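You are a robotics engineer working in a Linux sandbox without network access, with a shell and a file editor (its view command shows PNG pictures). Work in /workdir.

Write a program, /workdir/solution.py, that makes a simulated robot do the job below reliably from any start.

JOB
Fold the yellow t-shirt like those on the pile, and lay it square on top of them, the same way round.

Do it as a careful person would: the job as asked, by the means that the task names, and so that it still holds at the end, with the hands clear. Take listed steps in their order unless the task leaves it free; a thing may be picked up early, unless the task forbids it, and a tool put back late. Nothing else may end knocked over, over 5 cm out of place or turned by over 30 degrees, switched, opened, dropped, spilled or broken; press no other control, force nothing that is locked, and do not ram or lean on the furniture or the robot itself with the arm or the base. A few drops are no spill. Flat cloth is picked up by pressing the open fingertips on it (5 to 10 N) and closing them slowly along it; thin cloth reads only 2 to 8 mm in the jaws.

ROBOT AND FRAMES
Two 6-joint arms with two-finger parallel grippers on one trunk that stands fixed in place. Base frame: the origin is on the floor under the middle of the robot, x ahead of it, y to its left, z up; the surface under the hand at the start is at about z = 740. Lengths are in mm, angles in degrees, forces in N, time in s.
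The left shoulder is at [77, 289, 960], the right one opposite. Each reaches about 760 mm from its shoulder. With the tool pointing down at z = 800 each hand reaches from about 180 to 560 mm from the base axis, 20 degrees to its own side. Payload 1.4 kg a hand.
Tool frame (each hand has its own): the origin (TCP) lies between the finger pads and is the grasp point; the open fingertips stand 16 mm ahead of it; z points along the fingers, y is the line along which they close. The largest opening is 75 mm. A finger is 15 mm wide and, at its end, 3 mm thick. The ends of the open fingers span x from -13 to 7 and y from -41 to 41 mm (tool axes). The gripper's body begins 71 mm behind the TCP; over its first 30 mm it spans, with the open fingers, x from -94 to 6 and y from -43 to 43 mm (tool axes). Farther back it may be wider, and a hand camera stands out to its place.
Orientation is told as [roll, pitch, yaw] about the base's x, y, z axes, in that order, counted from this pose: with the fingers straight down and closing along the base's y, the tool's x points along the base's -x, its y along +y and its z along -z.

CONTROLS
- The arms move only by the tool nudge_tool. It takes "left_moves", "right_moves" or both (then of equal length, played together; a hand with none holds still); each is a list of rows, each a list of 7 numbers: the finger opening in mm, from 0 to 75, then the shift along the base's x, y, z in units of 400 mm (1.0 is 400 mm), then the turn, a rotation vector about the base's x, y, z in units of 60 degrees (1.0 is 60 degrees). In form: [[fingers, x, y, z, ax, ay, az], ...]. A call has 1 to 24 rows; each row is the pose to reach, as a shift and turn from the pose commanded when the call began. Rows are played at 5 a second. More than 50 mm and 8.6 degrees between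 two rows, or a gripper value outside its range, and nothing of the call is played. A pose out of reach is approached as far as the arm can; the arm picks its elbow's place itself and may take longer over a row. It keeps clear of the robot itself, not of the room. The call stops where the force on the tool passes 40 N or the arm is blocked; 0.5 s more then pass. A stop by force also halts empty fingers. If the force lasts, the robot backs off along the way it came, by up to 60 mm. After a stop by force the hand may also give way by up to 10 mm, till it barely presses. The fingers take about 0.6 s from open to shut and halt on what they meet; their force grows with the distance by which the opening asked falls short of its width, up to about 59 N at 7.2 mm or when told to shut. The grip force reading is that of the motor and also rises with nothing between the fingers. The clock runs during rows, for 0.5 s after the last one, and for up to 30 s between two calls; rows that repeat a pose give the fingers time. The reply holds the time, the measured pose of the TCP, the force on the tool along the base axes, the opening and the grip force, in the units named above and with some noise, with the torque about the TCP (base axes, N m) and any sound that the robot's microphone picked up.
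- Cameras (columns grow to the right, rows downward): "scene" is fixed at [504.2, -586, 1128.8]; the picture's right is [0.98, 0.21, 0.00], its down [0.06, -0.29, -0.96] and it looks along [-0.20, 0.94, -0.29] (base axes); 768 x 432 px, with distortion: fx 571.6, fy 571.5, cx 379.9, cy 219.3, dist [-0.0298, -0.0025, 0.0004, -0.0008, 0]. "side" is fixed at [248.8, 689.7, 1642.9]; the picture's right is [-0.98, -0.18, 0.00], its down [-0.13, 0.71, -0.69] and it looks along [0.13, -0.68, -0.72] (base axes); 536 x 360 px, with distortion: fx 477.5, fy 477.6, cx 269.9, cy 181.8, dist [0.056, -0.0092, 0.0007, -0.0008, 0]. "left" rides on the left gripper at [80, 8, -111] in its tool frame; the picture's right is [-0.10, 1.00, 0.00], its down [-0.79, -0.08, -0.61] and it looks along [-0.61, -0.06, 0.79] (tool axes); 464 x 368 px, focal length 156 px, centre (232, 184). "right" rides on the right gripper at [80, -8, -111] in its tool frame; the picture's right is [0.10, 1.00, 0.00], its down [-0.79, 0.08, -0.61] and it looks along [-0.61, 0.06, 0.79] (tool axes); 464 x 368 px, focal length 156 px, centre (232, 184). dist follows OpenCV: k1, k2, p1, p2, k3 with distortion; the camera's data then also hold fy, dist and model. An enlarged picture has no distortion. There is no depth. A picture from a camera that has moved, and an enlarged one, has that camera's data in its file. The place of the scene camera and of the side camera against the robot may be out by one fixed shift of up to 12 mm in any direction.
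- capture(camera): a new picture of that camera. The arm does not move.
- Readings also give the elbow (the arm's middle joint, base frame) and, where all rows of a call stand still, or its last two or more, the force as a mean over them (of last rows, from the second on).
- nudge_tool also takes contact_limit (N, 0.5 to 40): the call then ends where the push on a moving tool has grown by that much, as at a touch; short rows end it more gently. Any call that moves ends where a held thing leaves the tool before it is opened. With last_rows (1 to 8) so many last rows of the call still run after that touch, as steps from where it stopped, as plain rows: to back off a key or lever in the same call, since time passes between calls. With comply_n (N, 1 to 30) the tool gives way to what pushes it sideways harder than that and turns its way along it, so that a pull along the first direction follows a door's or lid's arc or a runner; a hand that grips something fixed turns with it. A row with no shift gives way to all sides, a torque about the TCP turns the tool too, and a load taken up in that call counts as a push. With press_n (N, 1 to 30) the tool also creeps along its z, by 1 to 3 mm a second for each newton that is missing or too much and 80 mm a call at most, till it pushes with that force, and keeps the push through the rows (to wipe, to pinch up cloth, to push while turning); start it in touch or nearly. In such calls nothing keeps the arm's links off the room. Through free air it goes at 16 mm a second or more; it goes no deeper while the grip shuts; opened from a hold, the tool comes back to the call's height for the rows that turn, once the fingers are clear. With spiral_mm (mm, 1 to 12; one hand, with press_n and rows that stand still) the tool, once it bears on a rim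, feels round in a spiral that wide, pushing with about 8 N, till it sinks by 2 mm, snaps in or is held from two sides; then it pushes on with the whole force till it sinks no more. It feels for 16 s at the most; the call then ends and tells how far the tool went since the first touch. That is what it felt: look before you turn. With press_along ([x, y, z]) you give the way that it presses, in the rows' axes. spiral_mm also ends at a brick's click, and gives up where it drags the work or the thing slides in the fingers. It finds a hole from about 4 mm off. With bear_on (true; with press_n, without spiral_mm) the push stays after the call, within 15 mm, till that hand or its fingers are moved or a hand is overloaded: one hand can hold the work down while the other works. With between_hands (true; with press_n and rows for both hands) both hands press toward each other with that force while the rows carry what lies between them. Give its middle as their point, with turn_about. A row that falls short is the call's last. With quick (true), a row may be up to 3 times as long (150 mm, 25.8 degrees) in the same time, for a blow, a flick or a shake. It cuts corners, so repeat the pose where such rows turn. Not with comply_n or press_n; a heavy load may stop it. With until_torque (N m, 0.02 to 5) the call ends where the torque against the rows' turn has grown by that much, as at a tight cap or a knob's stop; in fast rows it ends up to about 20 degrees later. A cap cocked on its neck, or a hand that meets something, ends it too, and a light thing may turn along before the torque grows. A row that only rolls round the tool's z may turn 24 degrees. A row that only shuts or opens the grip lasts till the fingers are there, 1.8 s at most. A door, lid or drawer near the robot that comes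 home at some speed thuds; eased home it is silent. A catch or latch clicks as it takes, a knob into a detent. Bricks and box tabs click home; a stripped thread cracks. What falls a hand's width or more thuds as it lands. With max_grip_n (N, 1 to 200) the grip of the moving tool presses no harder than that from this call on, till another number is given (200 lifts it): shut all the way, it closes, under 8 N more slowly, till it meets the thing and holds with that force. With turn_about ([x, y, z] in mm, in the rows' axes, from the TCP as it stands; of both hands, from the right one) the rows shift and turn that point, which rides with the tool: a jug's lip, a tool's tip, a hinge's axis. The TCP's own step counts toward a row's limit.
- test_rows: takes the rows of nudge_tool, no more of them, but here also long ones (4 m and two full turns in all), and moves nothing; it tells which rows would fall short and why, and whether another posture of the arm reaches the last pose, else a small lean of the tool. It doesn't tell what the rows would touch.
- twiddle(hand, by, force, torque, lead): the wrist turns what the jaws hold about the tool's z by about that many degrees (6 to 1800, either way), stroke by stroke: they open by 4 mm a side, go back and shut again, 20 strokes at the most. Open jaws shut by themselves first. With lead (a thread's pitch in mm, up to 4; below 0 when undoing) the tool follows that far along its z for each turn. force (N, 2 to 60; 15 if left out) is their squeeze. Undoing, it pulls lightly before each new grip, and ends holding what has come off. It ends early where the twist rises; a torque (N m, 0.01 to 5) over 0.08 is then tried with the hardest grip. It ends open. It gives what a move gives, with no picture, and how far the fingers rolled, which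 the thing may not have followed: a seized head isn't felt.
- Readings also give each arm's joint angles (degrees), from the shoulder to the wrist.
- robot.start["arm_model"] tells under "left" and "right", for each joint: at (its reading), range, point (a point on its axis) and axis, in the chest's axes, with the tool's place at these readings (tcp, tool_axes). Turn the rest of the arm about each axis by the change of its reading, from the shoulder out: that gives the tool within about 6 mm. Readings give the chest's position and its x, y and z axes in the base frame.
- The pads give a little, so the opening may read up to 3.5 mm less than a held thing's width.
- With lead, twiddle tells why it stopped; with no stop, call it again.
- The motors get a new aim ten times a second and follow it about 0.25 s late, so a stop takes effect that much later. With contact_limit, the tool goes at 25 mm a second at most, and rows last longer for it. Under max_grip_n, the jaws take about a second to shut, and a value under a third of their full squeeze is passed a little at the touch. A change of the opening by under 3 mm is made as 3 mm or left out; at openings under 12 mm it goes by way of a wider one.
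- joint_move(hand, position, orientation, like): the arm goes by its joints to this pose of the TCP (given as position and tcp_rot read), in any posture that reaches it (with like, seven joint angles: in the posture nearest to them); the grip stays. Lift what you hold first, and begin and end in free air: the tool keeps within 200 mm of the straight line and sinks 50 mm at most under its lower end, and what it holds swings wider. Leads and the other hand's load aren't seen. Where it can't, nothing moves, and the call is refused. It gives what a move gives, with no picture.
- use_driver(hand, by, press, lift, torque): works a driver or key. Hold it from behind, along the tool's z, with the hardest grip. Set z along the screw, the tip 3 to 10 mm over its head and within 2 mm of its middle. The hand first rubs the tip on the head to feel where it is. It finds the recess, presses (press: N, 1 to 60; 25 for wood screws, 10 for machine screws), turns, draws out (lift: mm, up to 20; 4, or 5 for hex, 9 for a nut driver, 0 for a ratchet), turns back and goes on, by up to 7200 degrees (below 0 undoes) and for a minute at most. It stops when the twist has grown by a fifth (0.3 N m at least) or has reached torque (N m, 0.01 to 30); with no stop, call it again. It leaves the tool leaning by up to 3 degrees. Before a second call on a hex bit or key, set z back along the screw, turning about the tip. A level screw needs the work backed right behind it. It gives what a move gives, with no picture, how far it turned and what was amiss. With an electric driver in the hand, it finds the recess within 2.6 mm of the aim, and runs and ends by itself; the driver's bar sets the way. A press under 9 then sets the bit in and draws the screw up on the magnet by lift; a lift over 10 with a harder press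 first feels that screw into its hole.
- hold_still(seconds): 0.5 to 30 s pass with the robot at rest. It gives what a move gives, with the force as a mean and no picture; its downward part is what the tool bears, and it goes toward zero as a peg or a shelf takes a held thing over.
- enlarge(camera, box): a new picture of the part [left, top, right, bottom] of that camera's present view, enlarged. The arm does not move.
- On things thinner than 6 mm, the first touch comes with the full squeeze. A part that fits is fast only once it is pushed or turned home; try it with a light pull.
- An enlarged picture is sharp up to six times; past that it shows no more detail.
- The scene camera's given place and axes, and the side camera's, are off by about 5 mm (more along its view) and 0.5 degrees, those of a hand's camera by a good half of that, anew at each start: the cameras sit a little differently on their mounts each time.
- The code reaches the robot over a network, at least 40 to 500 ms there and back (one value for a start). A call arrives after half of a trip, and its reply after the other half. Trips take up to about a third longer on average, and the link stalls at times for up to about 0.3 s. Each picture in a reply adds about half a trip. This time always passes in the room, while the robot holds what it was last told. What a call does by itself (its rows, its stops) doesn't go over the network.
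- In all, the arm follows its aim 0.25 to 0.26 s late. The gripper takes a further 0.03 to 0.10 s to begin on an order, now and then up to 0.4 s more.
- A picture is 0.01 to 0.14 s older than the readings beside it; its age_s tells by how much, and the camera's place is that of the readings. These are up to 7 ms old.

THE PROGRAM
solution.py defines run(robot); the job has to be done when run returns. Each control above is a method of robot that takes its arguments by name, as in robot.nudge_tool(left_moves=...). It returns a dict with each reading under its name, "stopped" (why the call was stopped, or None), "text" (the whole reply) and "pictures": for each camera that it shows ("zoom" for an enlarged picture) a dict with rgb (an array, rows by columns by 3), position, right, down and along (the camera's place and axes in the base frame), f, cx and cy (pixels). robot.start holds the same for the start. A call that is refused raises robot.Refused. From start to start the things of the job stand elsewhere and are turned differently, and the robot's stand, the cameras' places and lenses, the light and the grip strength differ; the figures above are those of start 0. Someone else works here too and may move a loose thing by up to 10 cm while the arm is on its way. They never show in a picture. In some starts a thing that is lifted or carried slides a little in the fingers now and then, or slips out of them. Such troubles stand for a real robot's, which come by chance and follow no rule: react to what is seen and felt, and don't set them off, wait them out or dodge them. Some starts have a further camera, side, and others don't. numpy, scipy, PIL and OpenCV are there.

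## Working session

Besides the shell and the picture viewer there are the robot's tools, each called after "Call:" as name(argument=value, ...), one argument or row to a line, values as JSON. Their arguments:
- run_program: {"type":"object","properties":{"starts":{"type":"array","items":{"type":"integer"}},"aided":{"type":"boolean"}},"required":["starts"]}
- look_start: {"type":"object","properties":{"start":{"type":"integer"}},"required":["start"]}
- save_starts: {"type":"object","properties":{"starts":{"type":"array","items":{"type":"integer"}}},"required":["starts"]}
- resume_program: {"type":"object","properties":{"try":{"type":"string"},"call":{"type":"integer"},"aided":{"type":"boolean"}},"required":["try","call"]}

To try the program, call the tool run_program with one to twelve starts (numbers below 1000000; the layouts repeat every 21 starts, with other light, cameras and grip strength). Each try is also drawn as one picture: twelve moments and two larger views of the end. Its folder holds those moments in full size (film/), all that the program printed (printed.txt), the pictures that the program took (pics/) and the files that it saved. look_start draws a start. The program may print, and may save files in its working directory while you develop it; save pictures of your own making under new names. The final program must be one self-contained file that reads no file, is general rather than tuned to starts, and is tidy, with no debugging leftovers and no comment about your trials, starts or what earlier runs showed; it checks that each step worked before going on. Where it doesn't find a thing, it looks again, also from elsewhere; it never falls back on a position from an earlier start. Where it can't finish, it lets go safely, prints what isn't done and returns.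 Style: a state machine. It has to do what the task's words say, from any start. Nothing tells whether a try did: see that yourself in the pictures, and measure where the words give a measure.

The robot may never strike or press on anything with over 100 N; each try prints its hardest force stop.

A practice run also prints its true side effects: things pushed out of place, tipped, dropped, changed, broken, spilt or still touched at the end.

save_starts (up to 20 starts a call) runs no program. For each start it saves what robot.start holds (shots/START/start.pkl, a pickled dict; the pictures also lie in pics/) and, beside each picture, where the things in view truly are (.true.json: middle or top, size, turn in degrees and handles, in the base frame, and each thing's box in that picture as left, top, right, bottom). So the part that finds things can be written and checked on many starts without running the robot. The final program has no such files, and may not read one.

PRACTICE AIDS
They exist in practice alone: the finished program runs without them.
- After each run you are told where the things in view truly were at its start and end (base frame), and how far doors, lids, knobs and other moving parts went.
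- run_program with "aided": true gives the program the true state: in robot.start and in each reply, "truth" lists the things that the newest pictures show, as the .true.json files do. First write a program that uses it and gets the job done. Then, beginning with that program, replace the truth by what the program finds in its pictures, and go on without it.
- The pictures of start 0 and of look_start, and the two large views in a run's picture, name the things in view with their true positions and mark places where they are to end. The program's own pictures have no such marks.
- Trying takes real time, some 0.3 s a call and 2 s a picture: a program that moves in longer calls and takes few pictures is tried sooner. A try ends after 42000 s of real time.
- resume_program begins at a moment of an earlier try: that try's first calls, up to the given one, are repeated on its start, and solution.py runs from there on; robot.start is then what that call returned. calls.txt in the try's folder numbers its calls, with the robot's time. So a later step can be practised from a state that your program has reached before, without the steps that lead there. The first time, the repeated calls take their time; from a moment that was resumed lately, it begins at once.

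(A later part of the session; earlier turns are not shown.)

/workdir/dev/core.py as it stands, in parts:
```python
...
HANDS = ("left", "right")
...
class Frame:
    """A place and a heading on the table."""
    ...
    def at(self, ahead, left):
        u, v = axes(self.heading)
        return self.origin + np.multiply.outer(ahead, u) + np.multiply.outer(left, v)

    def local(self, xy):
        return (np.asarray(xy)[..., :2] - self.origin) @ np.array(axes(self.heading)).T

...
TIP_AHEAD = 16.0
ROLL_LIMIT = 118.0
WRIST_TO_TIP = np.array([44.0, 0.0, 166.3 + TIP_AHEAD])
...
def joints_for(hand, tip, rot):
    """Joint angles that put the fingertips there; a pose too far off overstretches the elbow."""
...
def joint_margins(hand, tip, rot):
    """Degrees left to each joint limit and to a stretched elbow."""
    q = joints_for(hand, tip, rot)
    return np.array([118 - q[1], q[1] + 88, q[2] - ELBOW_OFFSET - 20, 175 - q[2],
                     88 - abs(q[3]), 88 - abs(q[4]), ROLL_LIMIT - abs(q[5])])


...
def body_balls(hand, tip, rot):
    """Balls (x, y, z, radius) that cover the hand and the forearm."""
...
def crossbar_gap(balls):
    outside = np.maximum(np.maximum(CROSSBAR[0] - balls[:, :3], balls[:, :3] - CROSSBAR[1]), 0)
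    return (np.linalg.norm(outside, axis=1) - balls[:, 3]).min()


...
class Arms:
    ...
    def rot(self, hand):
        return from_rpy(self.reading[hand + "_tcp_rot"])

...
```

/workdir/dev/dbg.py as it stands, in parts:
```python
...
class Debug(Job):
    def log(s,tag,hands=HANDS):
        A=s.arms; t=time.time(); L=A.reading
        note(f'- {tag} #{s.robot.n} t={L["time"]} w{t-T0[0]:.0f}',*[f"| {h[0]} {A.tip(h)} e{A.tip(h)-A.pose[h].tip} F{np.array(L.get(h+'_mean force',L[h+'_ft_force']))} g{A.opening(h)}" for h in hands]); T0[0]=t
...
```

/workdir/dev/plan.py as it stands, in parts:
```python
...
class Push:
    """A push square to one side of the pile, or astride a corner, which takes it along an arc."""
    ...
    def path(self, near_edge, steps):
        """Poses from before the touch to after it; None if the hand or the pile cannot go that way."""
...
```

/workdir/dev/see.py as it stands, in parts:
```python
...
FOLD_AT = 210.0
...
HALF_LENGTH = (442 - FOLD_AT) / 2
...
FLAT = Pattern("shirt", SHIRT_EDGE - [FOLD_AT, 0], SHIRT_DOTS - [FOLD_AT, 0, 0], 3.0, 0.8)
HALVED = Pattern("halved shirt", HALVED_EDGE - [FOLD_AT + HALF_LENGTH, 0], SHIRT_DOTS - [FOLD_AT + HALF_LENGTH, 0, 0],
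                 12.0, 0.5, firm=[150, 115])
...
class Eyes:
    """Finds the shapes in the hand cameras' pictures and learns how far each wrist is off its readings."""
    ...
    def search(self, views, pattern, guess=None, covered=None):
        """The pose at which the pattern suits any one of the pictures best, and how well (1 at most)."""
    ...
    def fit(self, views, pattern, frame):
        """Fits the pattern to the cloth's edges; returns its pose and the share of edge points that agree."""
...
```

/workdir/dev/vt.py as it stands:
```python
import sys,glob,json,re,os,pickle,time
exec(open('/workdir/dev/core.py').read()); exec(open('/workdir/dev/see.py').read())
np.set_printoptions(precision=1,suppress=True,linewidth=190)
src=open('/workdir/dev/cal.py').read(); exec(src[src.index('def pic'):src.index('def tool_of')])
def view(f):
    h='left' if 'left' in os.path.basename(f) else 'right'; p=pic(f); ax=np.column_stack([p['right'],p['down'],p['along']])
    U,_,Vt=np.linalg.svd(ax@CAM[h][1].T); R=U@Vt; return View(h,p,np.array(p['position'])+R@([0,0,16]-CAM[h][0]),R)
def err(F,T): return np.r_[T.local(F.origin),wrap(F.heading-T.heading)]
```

View /workdir/dev/t.png

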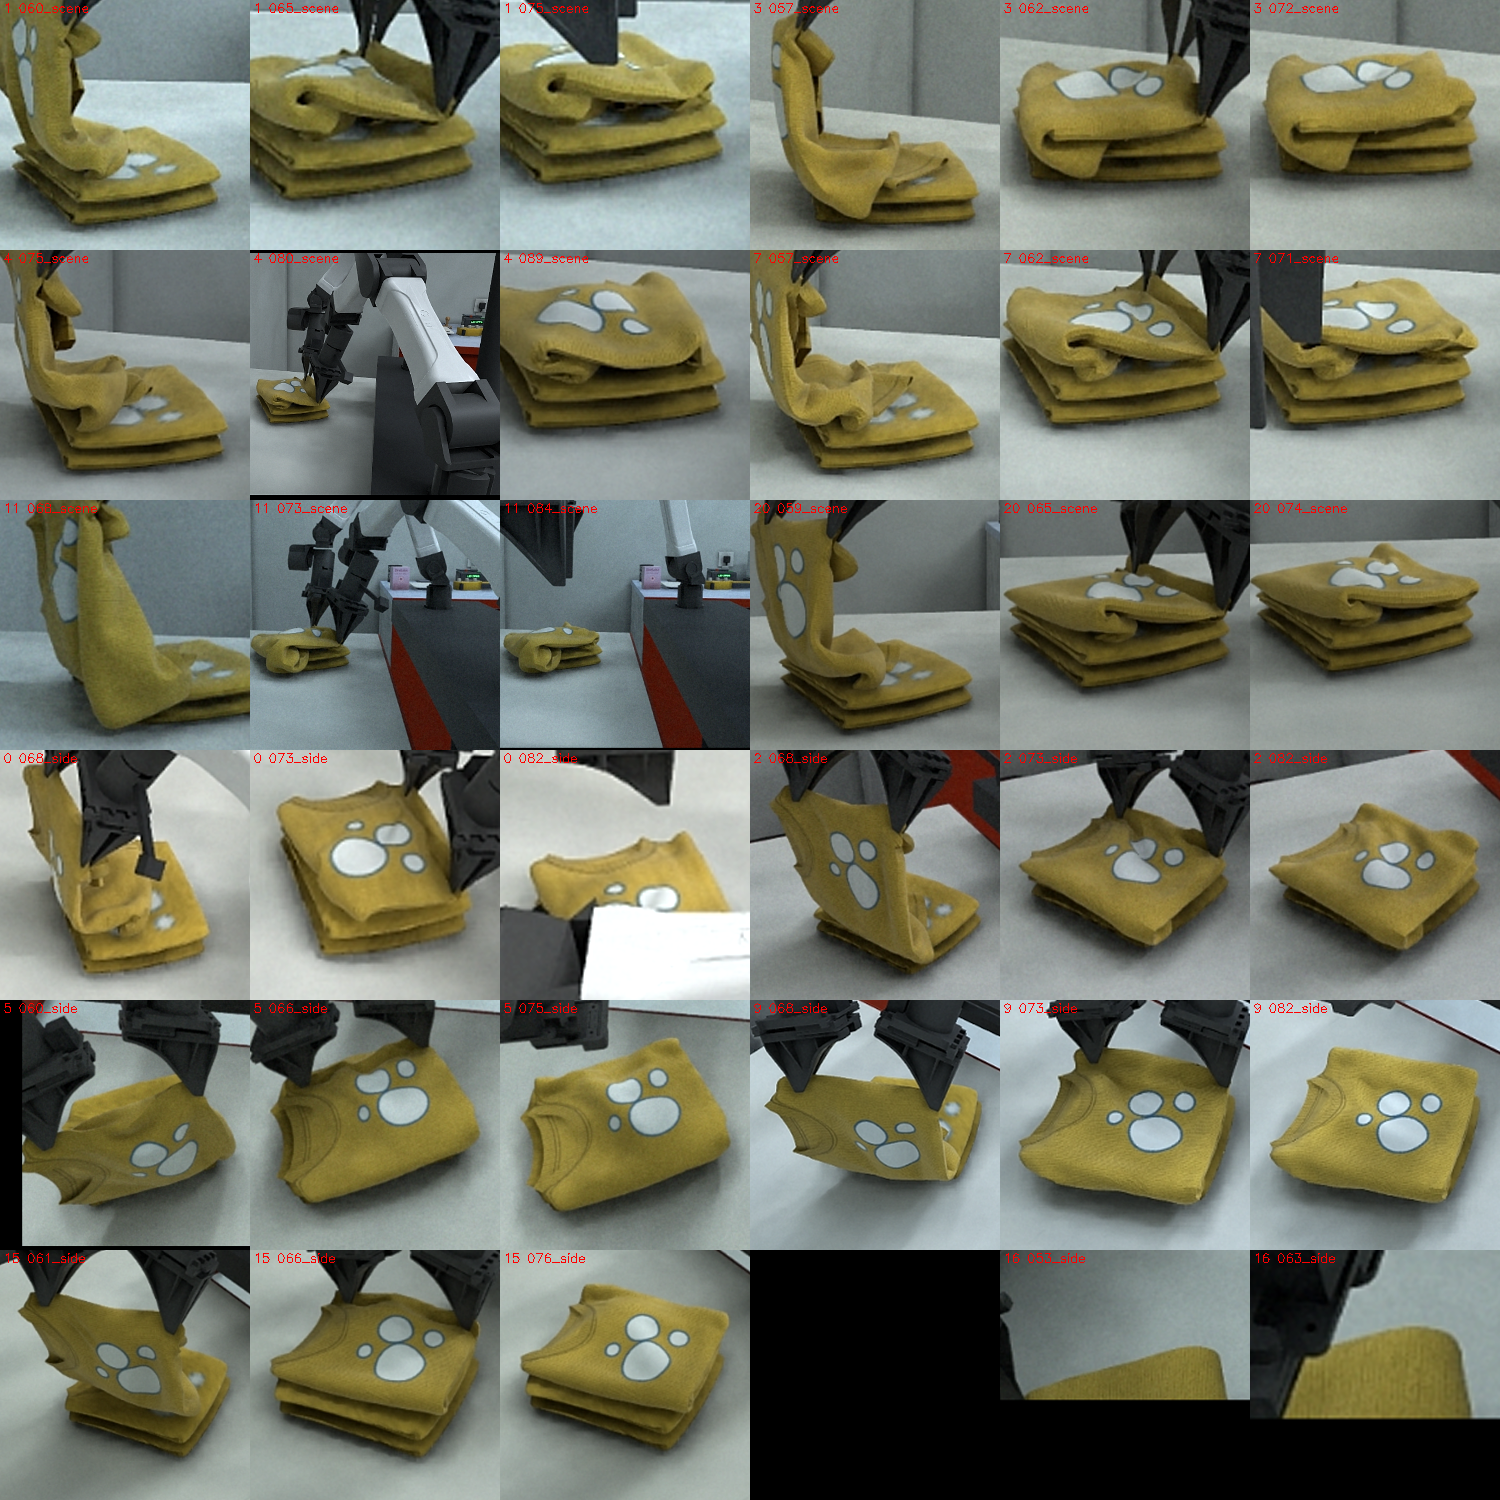

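```bash
cd /workdir; cat > dev/mo.py <<'EOF'
import cv2,glob,numpy as np,sys,re,os
# mo.py cols scale files...
cols,sc=int(sys.argv[1]),float(sys.argv[2]); ims=[]
for f in sys.argv[3:]:
    im=cv2.imread(f); im=cv2.resize(im,(int(464*sc),int(368*sc)),interpolation=cv2.INTER_AREA if sc<1 else cv2.INTER_CUBIC); im=np.clip(im*1.25,0,255).astype(np.uint8)
    cv2.putText(im,f.split('/')[-3][4:]+' '+os.path.basename(f)[:-4],(3,12),0,.42,(0,0,255),1); ims.append(im)
while len(ims)%cols: ims.append(ims[0]*0)
cv2.imwrite('/workdir/dev/t.png',np.vstack([np.hstack(ims[i:i+cols]) for i in range(0,len(ims),cols)]))
EOF
f(){ r=runs/014_start$1/pics; printf "$r/%03d_left.png $r/%03d_right.png " $(($2+2)) $(($2+3)); ls $r/*_left.png | awk -F/ -v n=$2 '$4+0>n+3' | head -1;  ls $r/*_right.png | awk -F/ -v n=$2 '$4+0>n+3' | head -1; }; python3 dev/mo.py 4 0.8 $(f 3 57) $(f 7 57) $(f 11 68) $(f 16 47)
```

```text
(no output)
```

View /workdir/dev/t.png

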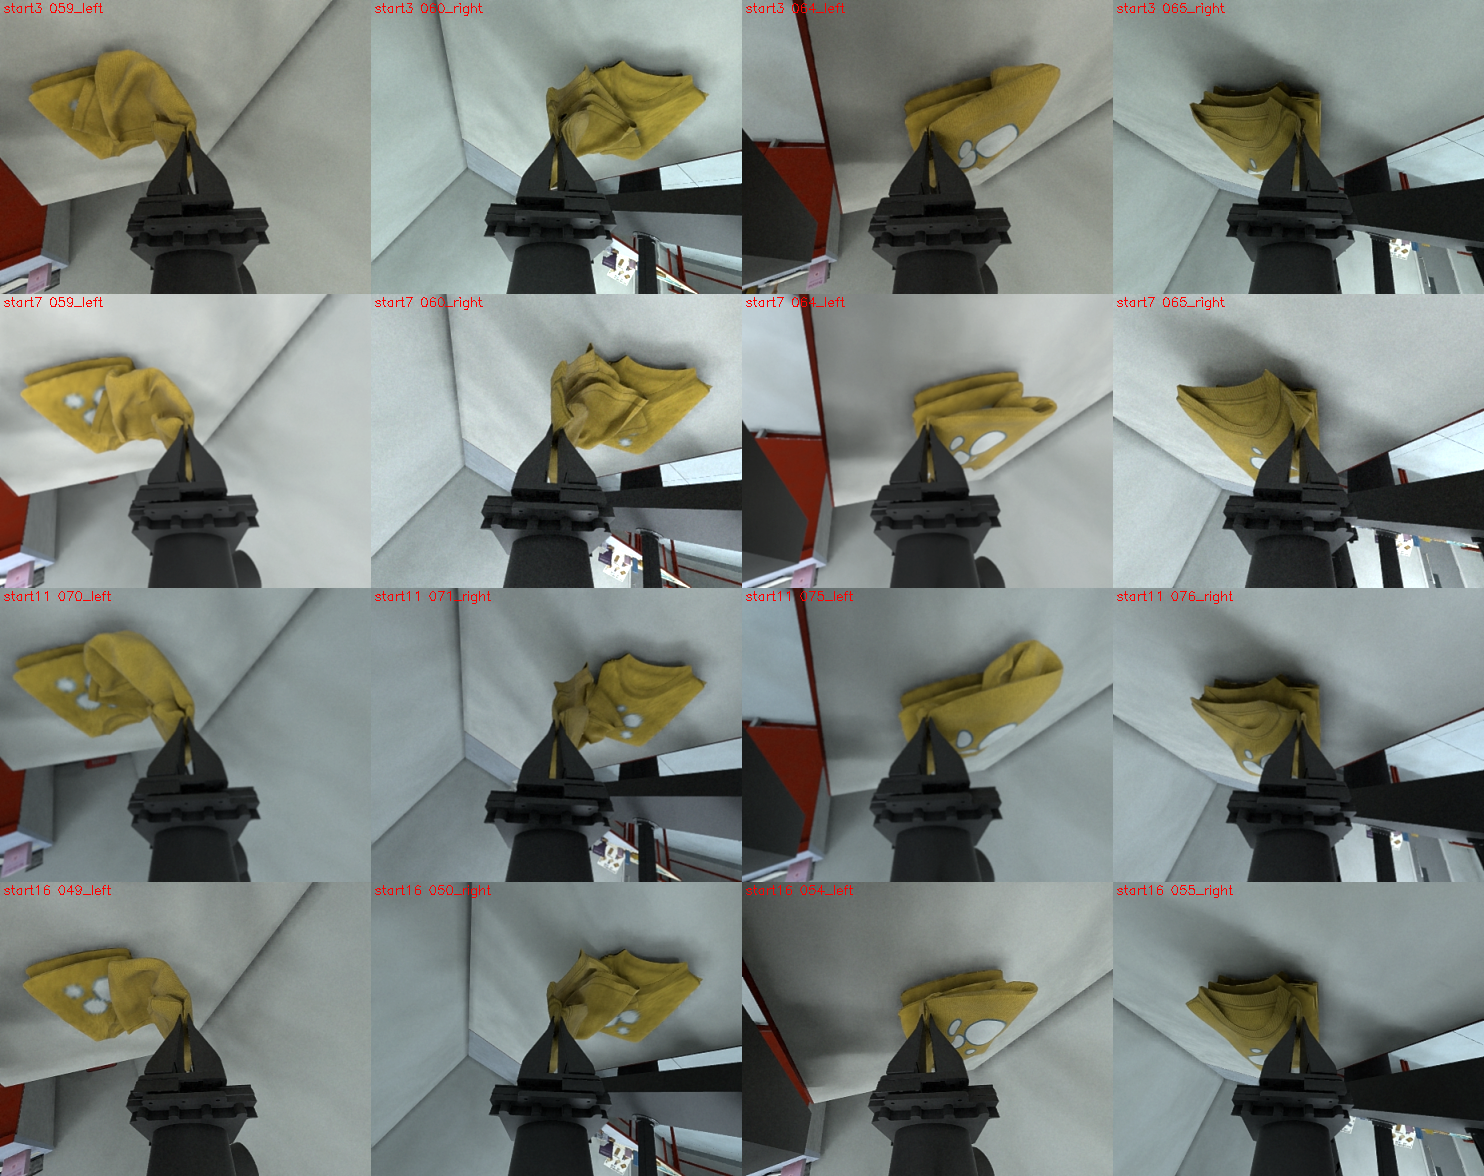

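```bash
cd /workdir; for s in 1 3 15; do grep STOP runs/014_start$s/log.txt | sed 's/.*measured one.\]//'; tail -4 runs/014_start$s/calls.txt;  tail -2 runs/014_start$s/log.txt | cut -c1-200; done; cat > dev/dp.py <<'EOF'
import sys; sys.path.insert(0,'/workdir')
src=''.join(open('/workdir/dev/'+f).read() for f in ('core.py','see.py','plan.py')); exec(src)
np.set_printoptions(precision=0,suppress=True,linewidth=170)
for F,p in (((522,-409,-42),(270,100,48)),((398,-212,-62),(315,160,56)),((383,-385,20),(90,60,0))):
    P=Push(Frame(np.array(F[:2],float),F[2]),*map(float,p)); print(F,p)
    for q in P.path(100,8): print(q.tip,Rotation.from_matrix(q.rot@np.diag([-1,1,-1])).as_euler('xyz',degrees=True),joints_for('right',q.tip,q.rot),'%.0f'%crossbar_gap(body_balls('right',q.tip,q.rot)))
EOF
python3 dev/dp.py
```

```text
 ('right', [529.1, -322.4, 769.5], [-10.0, -1.0, 2.1], [4.9, 68.6, 0.0, 48.3, 67.9, 99.5, -52.8]) 17
74 174.6 s capture
75 178.3 s nudge_tool
76 180.1 s nudge_tool
77 182.8 s nudge_tool
- end #77 t=182.8 w348 | l [325. 331. 979.] e[-5.  1. -1.] F[-0.  0. -1.] g74.9 | r [ 528. -325.  754.] e[0. 0. 0.] F[-10.  -1.   2.] g74.6
END (508 -396 -41) (50 52 -64) (array([ 67., -12.,  71., -16.,   5.,  46.,  34.,   5.]), array([120.,  -3.]), 834.0)
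 ('right', [425.0, -506.7, 793.9], [0.4, -0.9, -0.3], [-35.1, 58.7, 0.0, 62.0, 67.1, 83.7, 31.1]) 4
75 154.0 s nudge_tool
76 154.0 s capture
77 157.9 s nudge_tool
78 159.3 s nudge_tool
- end #78 t=159.3 w584 | l [326. 331. 980.] e[-4.  1.  0.] F[-1. -0.  0.] g74.9 | r [ 424. -504.  778.] e[0. 0. 0.] F[ 0. -1. -0.] g74.9
END (402 -405 6) (-6 -86 -14) (array([ 23., -21.,  71., -34.,  38.,  47., -36., -54.]), array([96., 15.]), 823.0)
 ('right', [445.8, -53.3, 762.0], [-7.9, -6.2, 1.2], [37.4, 72.9, 0.0, 40.8, 73.3, 94.2, -36.0]) 20
59 127.3 s capture
60 132.3 s nudge_tool
61 133.8 s nudge_tool
62 135.1 s nudge_tool
- end #62 t=135.1 w254 | l [328. 331. 980.] e[-2.  1.  0.] F[ 1. -0.  0.] g74.8 | r [445. -55. 746.] e[0. 0. 0.] F[-8. -6.  1.] g75.0
END (414 -207 -62) (39 288 -84) (array([ 53., -47.,  50., -47.,  14.,   6., -14., -26.]), array([97., -2.]), 822.0)
(522, -409, -42) (270, 100, 48)
[ 584. -288.  751.] [  0. -15.  48.] [ 1. 66. 50. 53. 11. 46.] 223
[ 563. -312.  751.] [ 0. -5. 48.] [ 1. 70. 43. 64.  4. 47.] 215
[ 544. -318.  751.] [ 0.  0. 54.] [ 2. 67. 49. 64.  0. 52.] 221
[ 526. -326.  751.] [ 0. 12. 60.] [  5.  72.  44.  72. -10.  54.] 211
[ 510. -336.  751.] [ 0. 12. 66.] [  4.  63.  61.  62. -11.  61.] 230
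[ 494. -348.  751.] [ 0. 12. 72.] [  4.  56.  74.  54. -11.  68.] 244
[ 480. -361.  751.] [ 0. 12. 78.] [  2.  51.  84.  48. -12.  75.] 255
[ 467. -376.  751.] [ 0. 12. 84.] [  1.  47.  93.  42. -12.  83.] 255
[ 455. -392.  751.] [ 0. 12. 90.] [ -2.  43. 100.  37. -12.  92.] 247
[ 446. -409.  751.] [ 0. 12. 96.] [ -4.  40. 106.  32. -12. 101.] 228
[ 444. -387.  751.] [ 0. 12. 96.] [ -1.  39. 107.  32. -12.  97.] 226
(398, -212, -62) (315, 160, 56)
[432. -51. 751.] [ 0.  6. 73.] [38. 66. 53. 66. -3. 35.] 194
[418. -97. 751.] [ 0. 12. 73.] [36. 61. 64. 64. -7. 36.] 210
[ 399. -116.  751.] [ 0. 12. 80.] [37. 54. 79. 56. -8. 43.] 197
[ 383. -137.  751.] [ 0. 12. 87.] [37. 47. 92. 48. -9. 50.] 176
[ 369. -159.  751.] [ 0. 12. 94.] [ 36.  41. 104.  42. -10.  57.] 154
[ 358. -183.  751.] [ -0.  12. 101.] [ 35.  36. 114.  35. -11.  66.] 132
[ 350. -209.  751.] [ -0.  12. 108.] [ 32.  31. 123.  29. -12.  75.] 113
[ 345. -235.  751.] [  0.  12. 115.] [ 29.  26. 131.  24. -12.  86.] 98
[ 343. -261.  751.] [  0.  12. 122.] [ 24.  22. 138.  18. -12.  98.] 88
[ 345. -288.  751.] [  0.  12. 129.] [ 18.  19. 143.  13. -11. 112.] 81
[ 331. -271.  751.] [  0.  12. 129.] [ 23.  19. 144.  14. -12. 107.] 67
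(383, -385, 20) (90, 60, 0)
[ 428. -509.  751.] [  0.  12. -70.] [-36.  65.  56.  68.   7. -34.] 200
[ 417. -478.  751.] [  0.  12. -70.] [-33.  58.  70.  61.   7. -36.] 217
[ 414. -471.  751.] [  0.  12. -70.] [-33.  57.  73.  60.   7. -36.] 214
[ 412. -464.  751.] [  0.  12. -70.] [-32.  56.  76.  58.   7. -37.] 212
[ 409. -457.  751.] [  0.  12. -70.] [-32.  54.  78.  57.   7. -38.] 209
[ 407. -450.  751.] [  0.  12. -70.] [-31.  53.  81.  56.   7. -38.] 207
[ 404. -443.  751.] [  0.  12. -70.] [-31.  52.  83.  55.   8. -39.] 204
[ 402. -436.  751.] [  0.  12. -70.] [-30.  51.  85.  53.   8. -39.] 202
[ 399. -429.  751.] [  0.  12. -70.] [-29.  50.  87.  52.   8. -40.] 199
[ 397. -422.  751.] [  0.  12. -70.] [-29.  48.  89.  51.   8. -41.] 197
[ 404. -443.  751.] [  0.  12. -70.] [-30.  52.  83.  54.   8. -39.] 204
```

```bash
cd /workdir; ls runs/014_start1/film runs/014_start15/film; python3 - <<'EOF'
import cv2,glob,numpy as np
ims=[]
for s in (1,15):
    fs=sorted(glob.glob(f'/workdir/runs/014_start{s}/film/*'))
    for f in fs[-2:]:
        im=cv2.imread(f); print(f,im.shape); ims.append(cv2.resize(im,(700,int(700*im.shape[0]/im.shape[1]))))
h=max(i.shape[0] for i in ims); ims=[np.pad(i,((0,h-i.shape[0]),(0,0),(0,0))) for i in ims]
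cv2.imwrite('/workdir/dev/t.png',np.vstack([np.hstack(ims[:2]),np.hstack(ims[2:])]))
EOF
```

```text
runs/014_start1/film:
00_0s.png
01_17s.png
02_36s.png
03_50s.png
04_64s.png
05_81s.png
06_100s.png
07_120s.png
08_134s.png
09_142s.png
10_171s.png
11_183s.png

runs/014_start15/film:
00_0s.png
01_22s.png
02_34s.png
03_48s.png
04_61s.png
05_72s.png
06_87s.png
07_99s.png
08_108s.png
09_120s.png
10_127s.png
11_135s.png
/workdir/runs/014_start1/film/10_171s.png (400, 640, 3)
/workdir/runs/014_start1/film/11_183s.png (400, 640, 3)
/workdir/runs/014_start15/film/10_127s.png (400, 640, 3)
/workdir/runs/014_start15/film/11_135s.png (400, 640, 3)
```

View /workdir/dev/t.png

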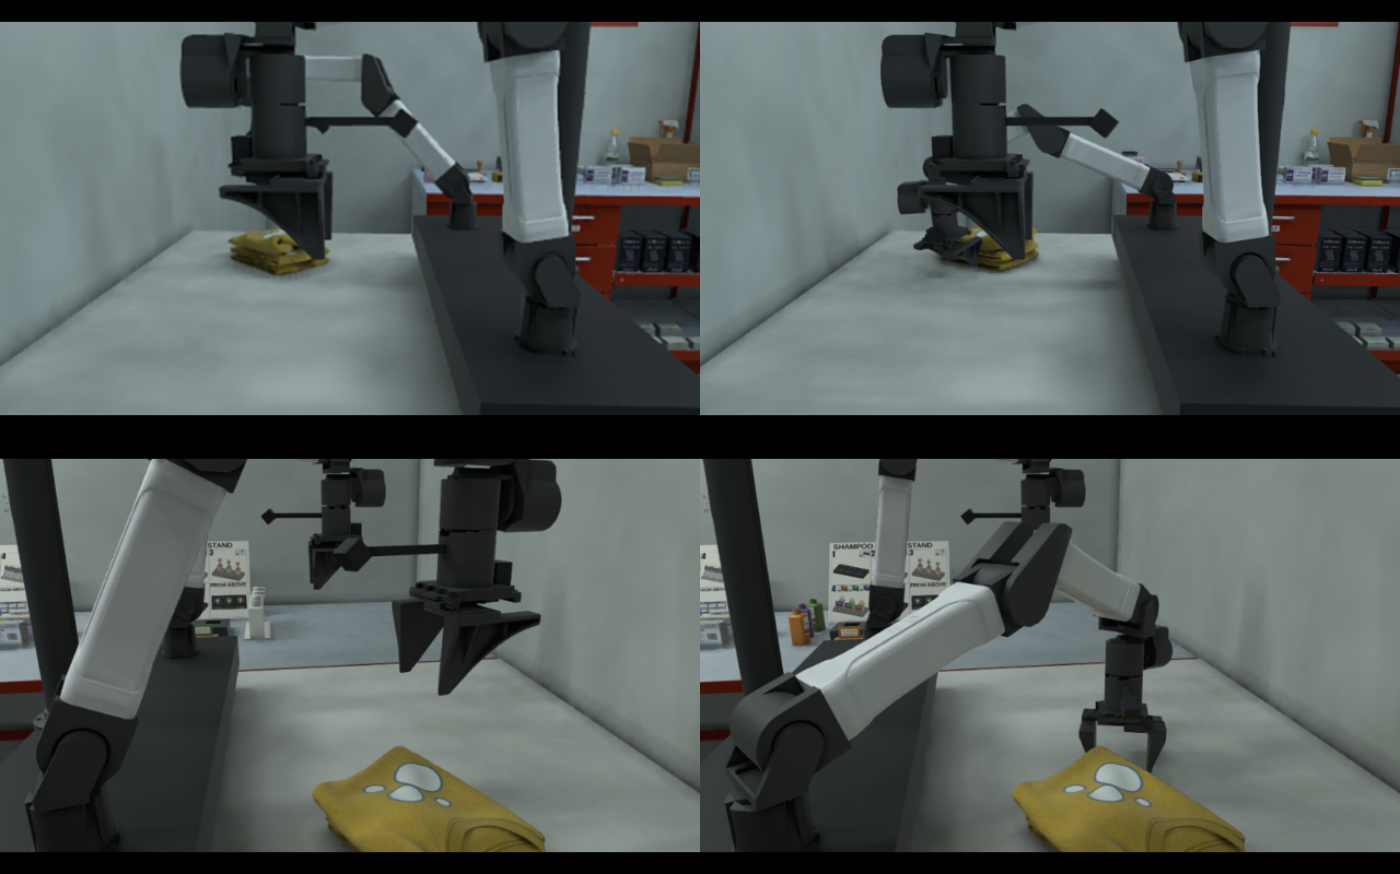

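```bash
cd /workdir; cat dev/vt3.py; cat dev/geo.py | head -40; cat runs/014_start0/pics/056_left.json; cat dev/fake.py
```

```text
exec(open('/workdir/dev/vt.py').read())
for s in (0,1,2,3,5,7,9,11,15,20):
    E=Eyes(); d=f'runs/011_start{s}/'
    V=[view(f) for f in sorted(glob.glob(d+'pics/00[0-3]_[lr]*.png'))]
    F,sc=E.search(V,FLAT); G,ag=E.fit(V,FLAT,F); out=[err(G,flat_truth(s).shifted(FOLD_AT)),'%.2f %.2f'%(sc,ag)]
    v=[view(sorted(glob.glob(d+'pics/02?_right.png'))[0])]; TP=pile_truth(s); P,sp=E.search(v,PILE,TP); Q,ag=E.fit(v,PILE,P); out+=['| pile',err(Q,TP),'%.2f %.2f'%(sp,ag)]
    l=[l for l in open(d+'log.txt') if l.startswith('half')][0]; t=eval(l[5:]); nk=np.array(t['neck'][:2])
    H=Frame(np.array([495.,135]),-50); fs=sorted(glob.glob(d+'pics/0[23]?_[lr]*.png'))
    for grp in ([fs[0]],fs[-2:]):
        v=[view(f) for f in grp]; Q,sc=E.search(v,HALVED,H); Q,a2=E.fit(v,HALVED,Q)
        out+=['|',err(Q,H),'%.2f %.2f'%(sc,a2),Q.local(nk)-[434.6-FOLD_AT-HALF_LENGTH,0]]
    print(s,*out)
for s,f in ((7,'065'),(7,'075')):
    E=Eyes(); v=[view(f'runs/011_start{s}/pics/{f}_right.png')]; P,sc=E.search(v,STACK); Q,ag=E.fit(v,STACK,P); print(P,sc,Q,ag)
import numpy as np,cv2,json,pickle,glob
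def load(f):
    c=json.load(open(f[:-4]+'.json')); c={k:(np.array(v) if isinstance(v,list) else v) for k,v in c.items()}
    c['rgb']=cv2.imread(f)[:,:,::-1].copy(); return c
def project(c,P):
    d=np.asarray(P,float)-c['position']
    z=d@c['along']; x=d@c['right']/z; y=d@c['down']/z
    if 'dist' in c:
        k1,k2,p1,p2,k3=c['dist']; r2=x*x+y*y; s=1+k1*r2+k2*r2**2+k3*r2**3
        x,y=x*s+2*p1*x*y+p2*(r2+2*x*x), y*s+p1*(r2+2*y*y)+2*p2*x*y
        z=np.where(r2<1.2,z,-1)
    u=np.stack([c['f']*x+c['cx'],c.get('fy',c['f'])*y+c['cy']],-1)
    u[z<=0]=-1e4
    return u
def rect(c,z=742,x0=50,x1=950,y0=-750,y1=650,res=2.):
    X,Y=np.meshgrid(np.arange(x1,x0,-res),np.arange(y1,y0,-res),indexing='ij')
    u=project(c,np.stack([X,Y,np.full_like(X,z)],-1)).astype(np.float32)-0.5
    o=cv2.remap(c['rgb'],u[...,0],u[...,1],cv2.INTER_LINEAR)[:,:,::-1].copy()
    return o
def grid(o,x0=50,x1=950,y0=-750,y1=650,res=2.,step=100):
    for x in range(int(np.ceil((x0+3)/step)*step),x1,step):
        r=int((x1-x)/res); o[r,::3]=(255,255,0); cv2.putText(o,str(x),(0,r),0,0.35,(255,255,0),1)
    for y in range(int(np.ceil((y0+3)/step)*step),y1,step):
        r=int((y1-y)/res); o[::3,r]=(255,255,0); cv2.putText(o,str(y),(r,10),0,0.35,(255,255,0),1)
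    return o
{"position": [272.3, 286.2, 890.3], "right": [0.8704, 0.4882, 0.0625], "down": [0.2476, -0.544, 0.8017], "along": [0.4254, -0.6824, -0.5944], "f": 155.8, "cx": 232.0, "cy": 184.0, "age_s": 0.086}"""dry run of the job: kinematic fake robot with perfect vision"""
import sys,pickle,json,glob,os,numpy as np
for f in ('core','see','plan','job'): exec(open(f'/workdir/dev/{f}.py').read())
src=open('/workdir/dev/cal.py').read(); exec(src[src.index('def things'):src.index('CAM=')])
H=HANDS; SEEN=set(); Rot=Rotation
class Fake:
    class Refused(Exception): pass
    def __init__(s,i):
        s.start=pickle.load(open(f'/workdir/shots/{i}/start.pkl','rb')); s.i=i; s.st=dict(s.start); s.worst=np.full(4,999.)
        s.p={h:np.array(s.st[h+'_position']) for h in H}; s.R={h:from_rpy(s.st[h+'_tcp_rot']) for h in H}
    def nudge_tool(s,left_moves=None,right_moves=None,**kw):
        M={h:m for h,m in (('left',left_moves),('right',right_moves)) if m}
        p0=dict(s.p); R0=dict(s.R); worst=np.full(4,999.)
        for k in range(len(next(iter(M.values())))):
            for h,m in M.items():
                r=m[k]; p=p0[h]+400*np.array(r[1:4]); R=Rot.from_rotvec(60*np.array(r[4:]),degrees=True).as_matrix()@R0[h]
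                assert np.linalg.norm(p-s.p[h])<=50 and np.degrees(Rot.from_matrix(R@s.R[h].T).magnitude())<=8.6 and 0<=r[0]<=75
                s.p[h]=p; s.R[h]=R; s.st[h+'_finger_gap']=max(r[0],4)
            T={h:s.p[h]+16*s.R[h][:,2] for h in H}; B={h:body_balls(h,T[h],s.R[h]) for h in H}
            worst=np.minimum(worst,[joint_room(h,T[h],s.R[h]) for h in H]+[min(crossbar_gap(B[h]) for h in B),arms_gap(B['left'],B['right'])])
            s.st['time']+=.2
        s.st['time']+=.75; s.worst=np.minimum(s.worst,worst)
        if min(worst[:2])<-5 or worst[2]<10 or worst[3]<22:
            import traceback; k=' '.join(f.name+':'+str(f.lineno) for f in traceback.extract_stack()[2:-3][:3])
            if k not in SEEN: SEEN.add(k); print('\n!!!',s.i,worst.round(),*[s.p[h].round() for h in H],k)
        for h in s.p:
            s.st[h+'_position']=list(s.p[h]); s.st[h+'_tcp_rot']=list(np.round(Rot.from_matrix(s.R[h]@np.diag([-1,1,-1.])).as_euler('xyz',degrees=True),1))
        return dict(s.st)
class Blind(Job):
    def look(s,*h): return []
    def view(s,*a): return None
    def locate(s,pattern,views,guess=None,covered=None): return flat_truth(s.robot.i).shifted(FOLD_AT) if pattern is FLAT else guess
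if __name__=='__main__':
    for i in sys.argv[1:]:
        f=Fake(int(i)); J=Blind(f); J.eyes.search=lambda *a:(pile_truth(f.i),1); st=J.survey
        try:
            while st: st=st()
        except Exception as e:
            import traceback; print('\nFAILED',i,repr(e),[f'{f.name}:{f.lineno}' for f in traceback.extract_tb(e.__traceback__)])
        print(i,round(f.st['time']),f.worst.round(),end='; ')
```

```bash
cd /workdir; cat dev/vt.py; cat > dev/ol.py <<'EOF'
# offline helpers: views of a run by call number, with the eyes as the run had them
import re,os,glob,sys
exec(open('/workdir/dev/vt.py').read())
def pics(d):
    calls=[int(l.split()[0]) for l in open(d+'/calls.txt') if 'capture' in l]
    return dict(zip(calls,[f for f in sorted(glob.glob(d+'/pics/*.png')) if not os.path.basename(f).startswith('000')]))
def eyes_of(d):
    E=Eyes(); P=pics(d); L=open(d+'/log.txt').read()
    for k,m in enumerate(re.finditer(r'see shirt #(\d+) \((\S+) (\S+) (\S+)\)',L)):
        n,x,y,h=map(int,m.groups()); V=[view(P[n-1]),view(P[n])]+([view(d+f'/pics/000_{h}.png') for h in HANDS] if k==0 else [])
        E.fit(V,FLAT,Frame(np.array([x,y],float),h))
    return E,P,L
def nums(s): return np.array([float(x) for x in re.findall(r'-?\d+\.?\d*',s)])
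EOF
cat > dev/vt4.py <<'EOF'
exec(open('/workdir/dev/ol.py').read())
for s in (0,1,2,3,4,5,7,9,11,15,16,20):
    d=f'runs/014_start{s}'; E,P,L=eyes_of(d)
    m=re.search(r'see halved shirt #(\d+) (\(.*?\)).*neck (\[.*?\])',L); n=int(m.group(1)); f=nums(m.group(2)); H=Frame(f[:2],f[2]); nk=H.at(*nums(m.group(3)))
    ks=[k for k in P if k>n][:2]; top=view(P[n]); hov=[view(P[k]) for k in ks]; out=[]
    for V in ([top],hov[:1],hov[1:],hov,hov+[top]):
        Q,a=E.fit(V,HALVED,H); out+=['|',Q.local(nk)-[434.6-FOLD_AT-HALF_LENGTH,0],'%.1f %.2f'%(Q.heading,a)]
    print(s,*out)
EOF
python3 dev/vt4.py
```

```text
import sys,glob,json,re,os,pickle,time
exec(open('/workdir/dev/core.py').read()); exec(open('/workdir/dev/see.py').read())
np.set_printoptions(precision=1,suppress=True,linewidth=190)
src=open('/workdir/dev/cal.py').read(); exec(src[src.index('def pic'):src.index('def tool_of')])
def view(f):
    h='left' if 'left' in os.path.basename(f) else 'right'; p=pic(f); ax=np.column_stack([p['right'],p['down'],p['along']])
    U,_,Vt=np.linalg.svd(ax@CAM[h][1].T); R=U@Vt; return View(h,p,np.array(p['position'])+R@([0,0,16]-CAM[h][0]),R)
def err(F,T): return np.r_[T.local(F.origin),wrap(F.heading-T.heading)]
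0 | [-1.8  3. ] -51.3 0.93 | [12.3  7. ] -50.6 0.75 | [-5.4  2.3] -49.4 0.87 | [3.5 2.4] -49.4 0.80 | [1.6 2.6] -50.1 0.83
1 | [ 7.7 -0.7] -54.3 0.78 | [38.   8.1] -53.4 0.45 | [-7.7  0.7] -54.4 0.86 | [5.3 1.6] -53.9 0.75 | [5.7 0.8] -53.9 0.76
2 | [ 8.  -4.4] -49.5 0.76 | [20.5 -1.8] -48.4 0.63 | [-0.2 -6.2] -50.0 0.85 | [ 9.  -6.8] -49.3 0.74 | [ 9.7 -3.9] -48.8 0.77
3 | [12.9 -2.3] -47.9 0.92 | [25.5 -1. ] -46.8 0.86 | [ 2.6 -2.5] -45.4 0.58 | [14.7 -6.7] -45.8 0.82 | [13.3 -5.9] -46.3 0.80
4 | [-0.1  7.2] -54.2 0.79 | [ 5.2 11.7] -55.5 0.59 | [-5.6 -0.4] -50.9 0.94 | [-0.2  0.6] -52.1 0.76 | [-0.3  2.1] -52.4 0.78
5 | [ 6.3 -1.6] -48.7 0.84 | [11.4  9.3] -49.6 0.80 | [11.6 -6.1] -48.1 0.57 | [11.6 -1.1] -48.1 0.70 | [10.  -1.3] -48.2 0.78
7 | [8.1 3.5] -53.5 0.77 | [23.5 14.1] -53.8 0.73 | [-7.2 -3.5] -51.5 0.92 | [ 7.7 -1. ] -51.2 0.82 | [ 7.3 -0.7] -51.6 0.82
9 | [-5.8 10.1] -52.2 1.00 | [-0.3 13.7] -52.4 0.96 | [-5.7  1. ] -48.4 0.91 | [-2.5  2.7] -49.6 0.92 | [-3.5  4.4] -50.2 0.94
11 | [7.9 4.6] -47.0 0.73 | [24.6 19.8] -47.2 0.79 | [ 4.5 -8.4] -43.6 0.61 | [15.4 -1.6] -43.9 0.65 | [12.5 -1. ] -44.5 0.68
15 | [-7.1  1.8] -51.2 0.95 | [1.7 9.4] -52.1 0.88 | [-10.   -1.6] -50.6 0.89 | [-3.6  1.3] -50.7 0.89 | [-4.2  1. ] -50.7 0.89
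16 | [-8.6 -1.4] -52.5 0.95 | [4.1 6.4] -52.7 0.84 | [ 4.3 -2.2] -51.2 0.87 | [ 4.5 -0.5] -51.3 0.86 | [ 1.  -0.7] -51.9 0.89
20 | [10.1 -0.7] -51.7 0.81 | [25.8  2.8] -51.4 0.75 | [-6.7  0.2] -50.5 0.76 | [ 9.  -0.6] -50.6 0.76 | [ 9.7 -1.2] -50.9 0.78
```

```bash
cd /workdir; cat dev/pt.py; python3 dev/pt.py; sed -i 's/q\[2\] - ELBOW_OFFSET - 20,/q[2] - ELBOW_OFFSET - LEAST_BEND,/; s/^ROLL_LIMIT = 118.0/ROLL_LIMIT = 118.0\nLEAST_BEND = 32.0  # a straighter elbow turns friction into large force readings/' dev/core.py; python3 dev/pt.py; python3 dev/fake.py 0 1 5 6 11 13 15 19
```

```text
import time,sys
for f in ('core','see','plan'): exec(open(f'/workdir/dev/{f}.py').read())
np.set_printoptions(precision=0,suppress=True,linewidth=190)
L=[(457,-405,23),(476,-457,19),(332,-359,22),(376,-317,16),(360,-301,31),(550,-377,-20),(316,-347,15),(428,-309,-30),(451,-327,-1),(427,-303,1),(432,-445,8),(538,-248,9),(451,-305,-28),(383,-449,-30),(449,-394,6),(482,-487,19),(342,-310,-32),(463,-368,-27),(407,-446,5),(473,-472,11),(442,-390,-7)]
STAGE=FOLDING_PLACE
def go(P,G,tol,rng):
    out=[]
    for k in range(5):
        if P.near(G,*tol): break
        t=time.time(); p=next_push(P,G)
        if p is None: out.append('NONE'); break
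        p=p[0]; out.append(f'{p.direction:.0f}/{p.chord:.0f}/{p.turn:.0f}'+('!%.0f'%(time.time()-t) if time.time()-t>1.5 else '')); P=p.frame(1)
        if rng: P=Frame(P.origin+rng.normal(0,7,2),P.heading-.15*p.turn+rng.normal(0,3))
    return ' '.join(out)+f' -> {np.linalg.norm(P.origin-G.origin):.0f}/{wrap(P.heading-G.heading):.0f}'
if __name__=='__main__':
  rng=np.random.default_rng(0)
  for i,(x,y,h) in enumerate(L):
    P=Frame(np.array([x,y],float),h); print(i,'|',go(STAGE,P,(24,13),None),'|',go(STAGE,P,(24,13),rng))
0 | 0/100/24 270/130/64 -> 6/-2 | 0/100/24 270/130/64 -> 11/-12
1 | 0/150/16 270/130/64 -> 22/-6 | 0/150/16 315/30/8 90/20/8 90/20/0 270/130/64 -> 7/-11
2 | 270/180/80 -> 6/-9 | 270/180/80 270/70/24 90/80/0 -> 5/-1
3 | 180/20/8 315/140/48 180/60/24 -> 4/-3 | 180/20/8 315/140/48 180/70/32 -> 23/-5
4 | 180/70/24 270/160/72 -> 1/-2 | 180/70/24 270/150/72 180/20/8 -> 9/2
5 | 0/120/24!2 90/40/8 315/120/16 -> 4/1 | 0/120/24!2 315/140/24 90/60/0 -> 17/-2
6 | 270/170/72 -> 16/-10 | 270/170/72 270/90/32 90/110/-8 -> 11/2
7 | 0/20/8 315/90/32 -> 4/3 | 0/20/8 315/100/24 -> 6/-6
8 | 180/60/16 315/190/48 -> 4/-2 | 180/60/16 315/180/48 -> 2/-3
9 | 315/160/40 90/60/24 -> 3/-4 | 315/160/40 90/50/24 270/20/8 -> 18/-8
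10 | 315/160/56 270/90/16 -> 4/-3 | 315/160/56 270/80/24 -> 14/-3
11 | 0/120/24 90/110/32 270/50/24 -> 3/4 | 0/120/24 90/130/48 270/70/16 -> 18/1
12 | 0/50/16 315/70/24 -> 8/1 | 0/50/16 315/50/16 -> 13/-7
13 | 315/250/32 -> 11/-5 | 315/250/32 -> 6/-12
14 | 0/110/24 270/110/48 -> 2/-1 | 0/110/24 270/110/48 -> 4/-7
15 | 0/160/16 315/50/16 270/100/48 -> 4/-6 | 0/160/16 315/50/8 270/120/56 90/100/0 270/100/16 -> 19/-4
16 | 315/50/8 270/90/24 -> 3/-3 | 315/50/8 270/100/32 -> 10/2
17 | 0/60/16 315/120/24 -> 3/0 | 0/60/16 315/90/32 315/40/0 -> 4/-3
18 | 0/80/24 270/190/48 -> 3/0 | 0/80/24 270/180/48 -> 7/-10
19 | 0/160/16 315/30/8 270/120/56 -> 11/2 | 0/160/16 315/50/16 90/20/8 270/100/48 -> 15/-7
20 | 315/190/56 -> 2/-4 | 315/190/56 90/20/8 270/30/8 -> 12/1
0 | 0/100/24 270/130/64 -> 6/-2 | 0/100/24 270/130/64 -> 11/-12
1 | 0/120/24 315/40/8 270/120/56 -> 2/2 | 0/120/24 315/40/8 90/20/0 90/20/8 270/150/56 -> 11/-11
2 | 270/180/80 -> 6/-9 | 270/180/80 270/70/24 90/80/0 -> 5/-1
3 | 180/20/8 270/150/72 -> 24/-3 | 180/20/8 0/20/8 270/130/64 -> 9/-12
4 | 180/70/24 270/160/72 -> 1/-2 | 180/70/24 270/150/72 180/20/8 -> 9/2
5 | 0/120/24!2 90/40/8 315/120/16 -> 4/1 | 0/120/24!2 315/140/24 90/60/0 -> 17/-2
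6 | 270/170/72 -> 16/-10 | 270/170/72 270/90/32 90/110/-8 -> 11/2
7 | 0/20/8 315/90/32 -> 4/3 | 0/20/8 315/100/24 -> 6/-6
8 | 180/60/16 315/190/48 -> 4/-2 | 180/60/16 315/180/48 -> 2/-3
9 | 315/160/40 90/60/24 -> 3/-4 | 315/160/40 90/50/24 270/20/8 -> 18/-8
10 | 315/160/56 270/90/16 -> 4/-3 | 315/160/56 270/80/24 -> 14/-3
11 | 0/120/24 90/100/40 270/40/16 -> 7/4 | 0/120/24 90/110/40 315/30/8 270/30/8 -> 11/-3
12 | 0/50/16 315/70/24 -> 8/1 | 0/50/16 315/70/24 90/20/8 -> 15/3
13 | 315/250/32 -> 11/-5 | 315/250/32 -> 16/-6
14 | 0/110/24 270/110/48 -> 2/-1 | 0/110/24 270/120/48 -> 6/-8
15 | 315/200/56!2 90/60/24 270/140/8 -> 14/2 | 315/200/56!2 90/80/32 270/40/16 270/130/0 -> 12/-1
16 | 315/50/8 270/90/24 -> 3/-3 | 315/50/8 270/100/24 -> 20/-3
17 | 0/60/16 315/120/24 -> 3/0 | 0/60/16 315/120/24 -> 4/-11
18 | 0/80/24 270/190/48 -> 3/0 | 0/80/24 270/180/48 -> 7/-10
19 | 0/120/24 270/140/64 270/40/-8 -> 2/2 | 0/120/24 315/70/24 270/110/48 -> 15/-5
20 | 315/190/56 -> 2/-4 | 315/190/56 -> 6/-7
0 133 [ 4.  3. 16. 35.]; 1 154 [ 4.  3. 18. 35.]; 5 133 [ 4.  1. 17. 35.]; 6 114 [ 4.  3. 19. 35.]; 11 148 [ 4.  3. 18. 35.]; 13 117 [ 4.  3. 18. 35.]; 15 140 [ 5.  3. 18. 35.]; 19 137 [ 4.  3. 18. 35.]; 
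```

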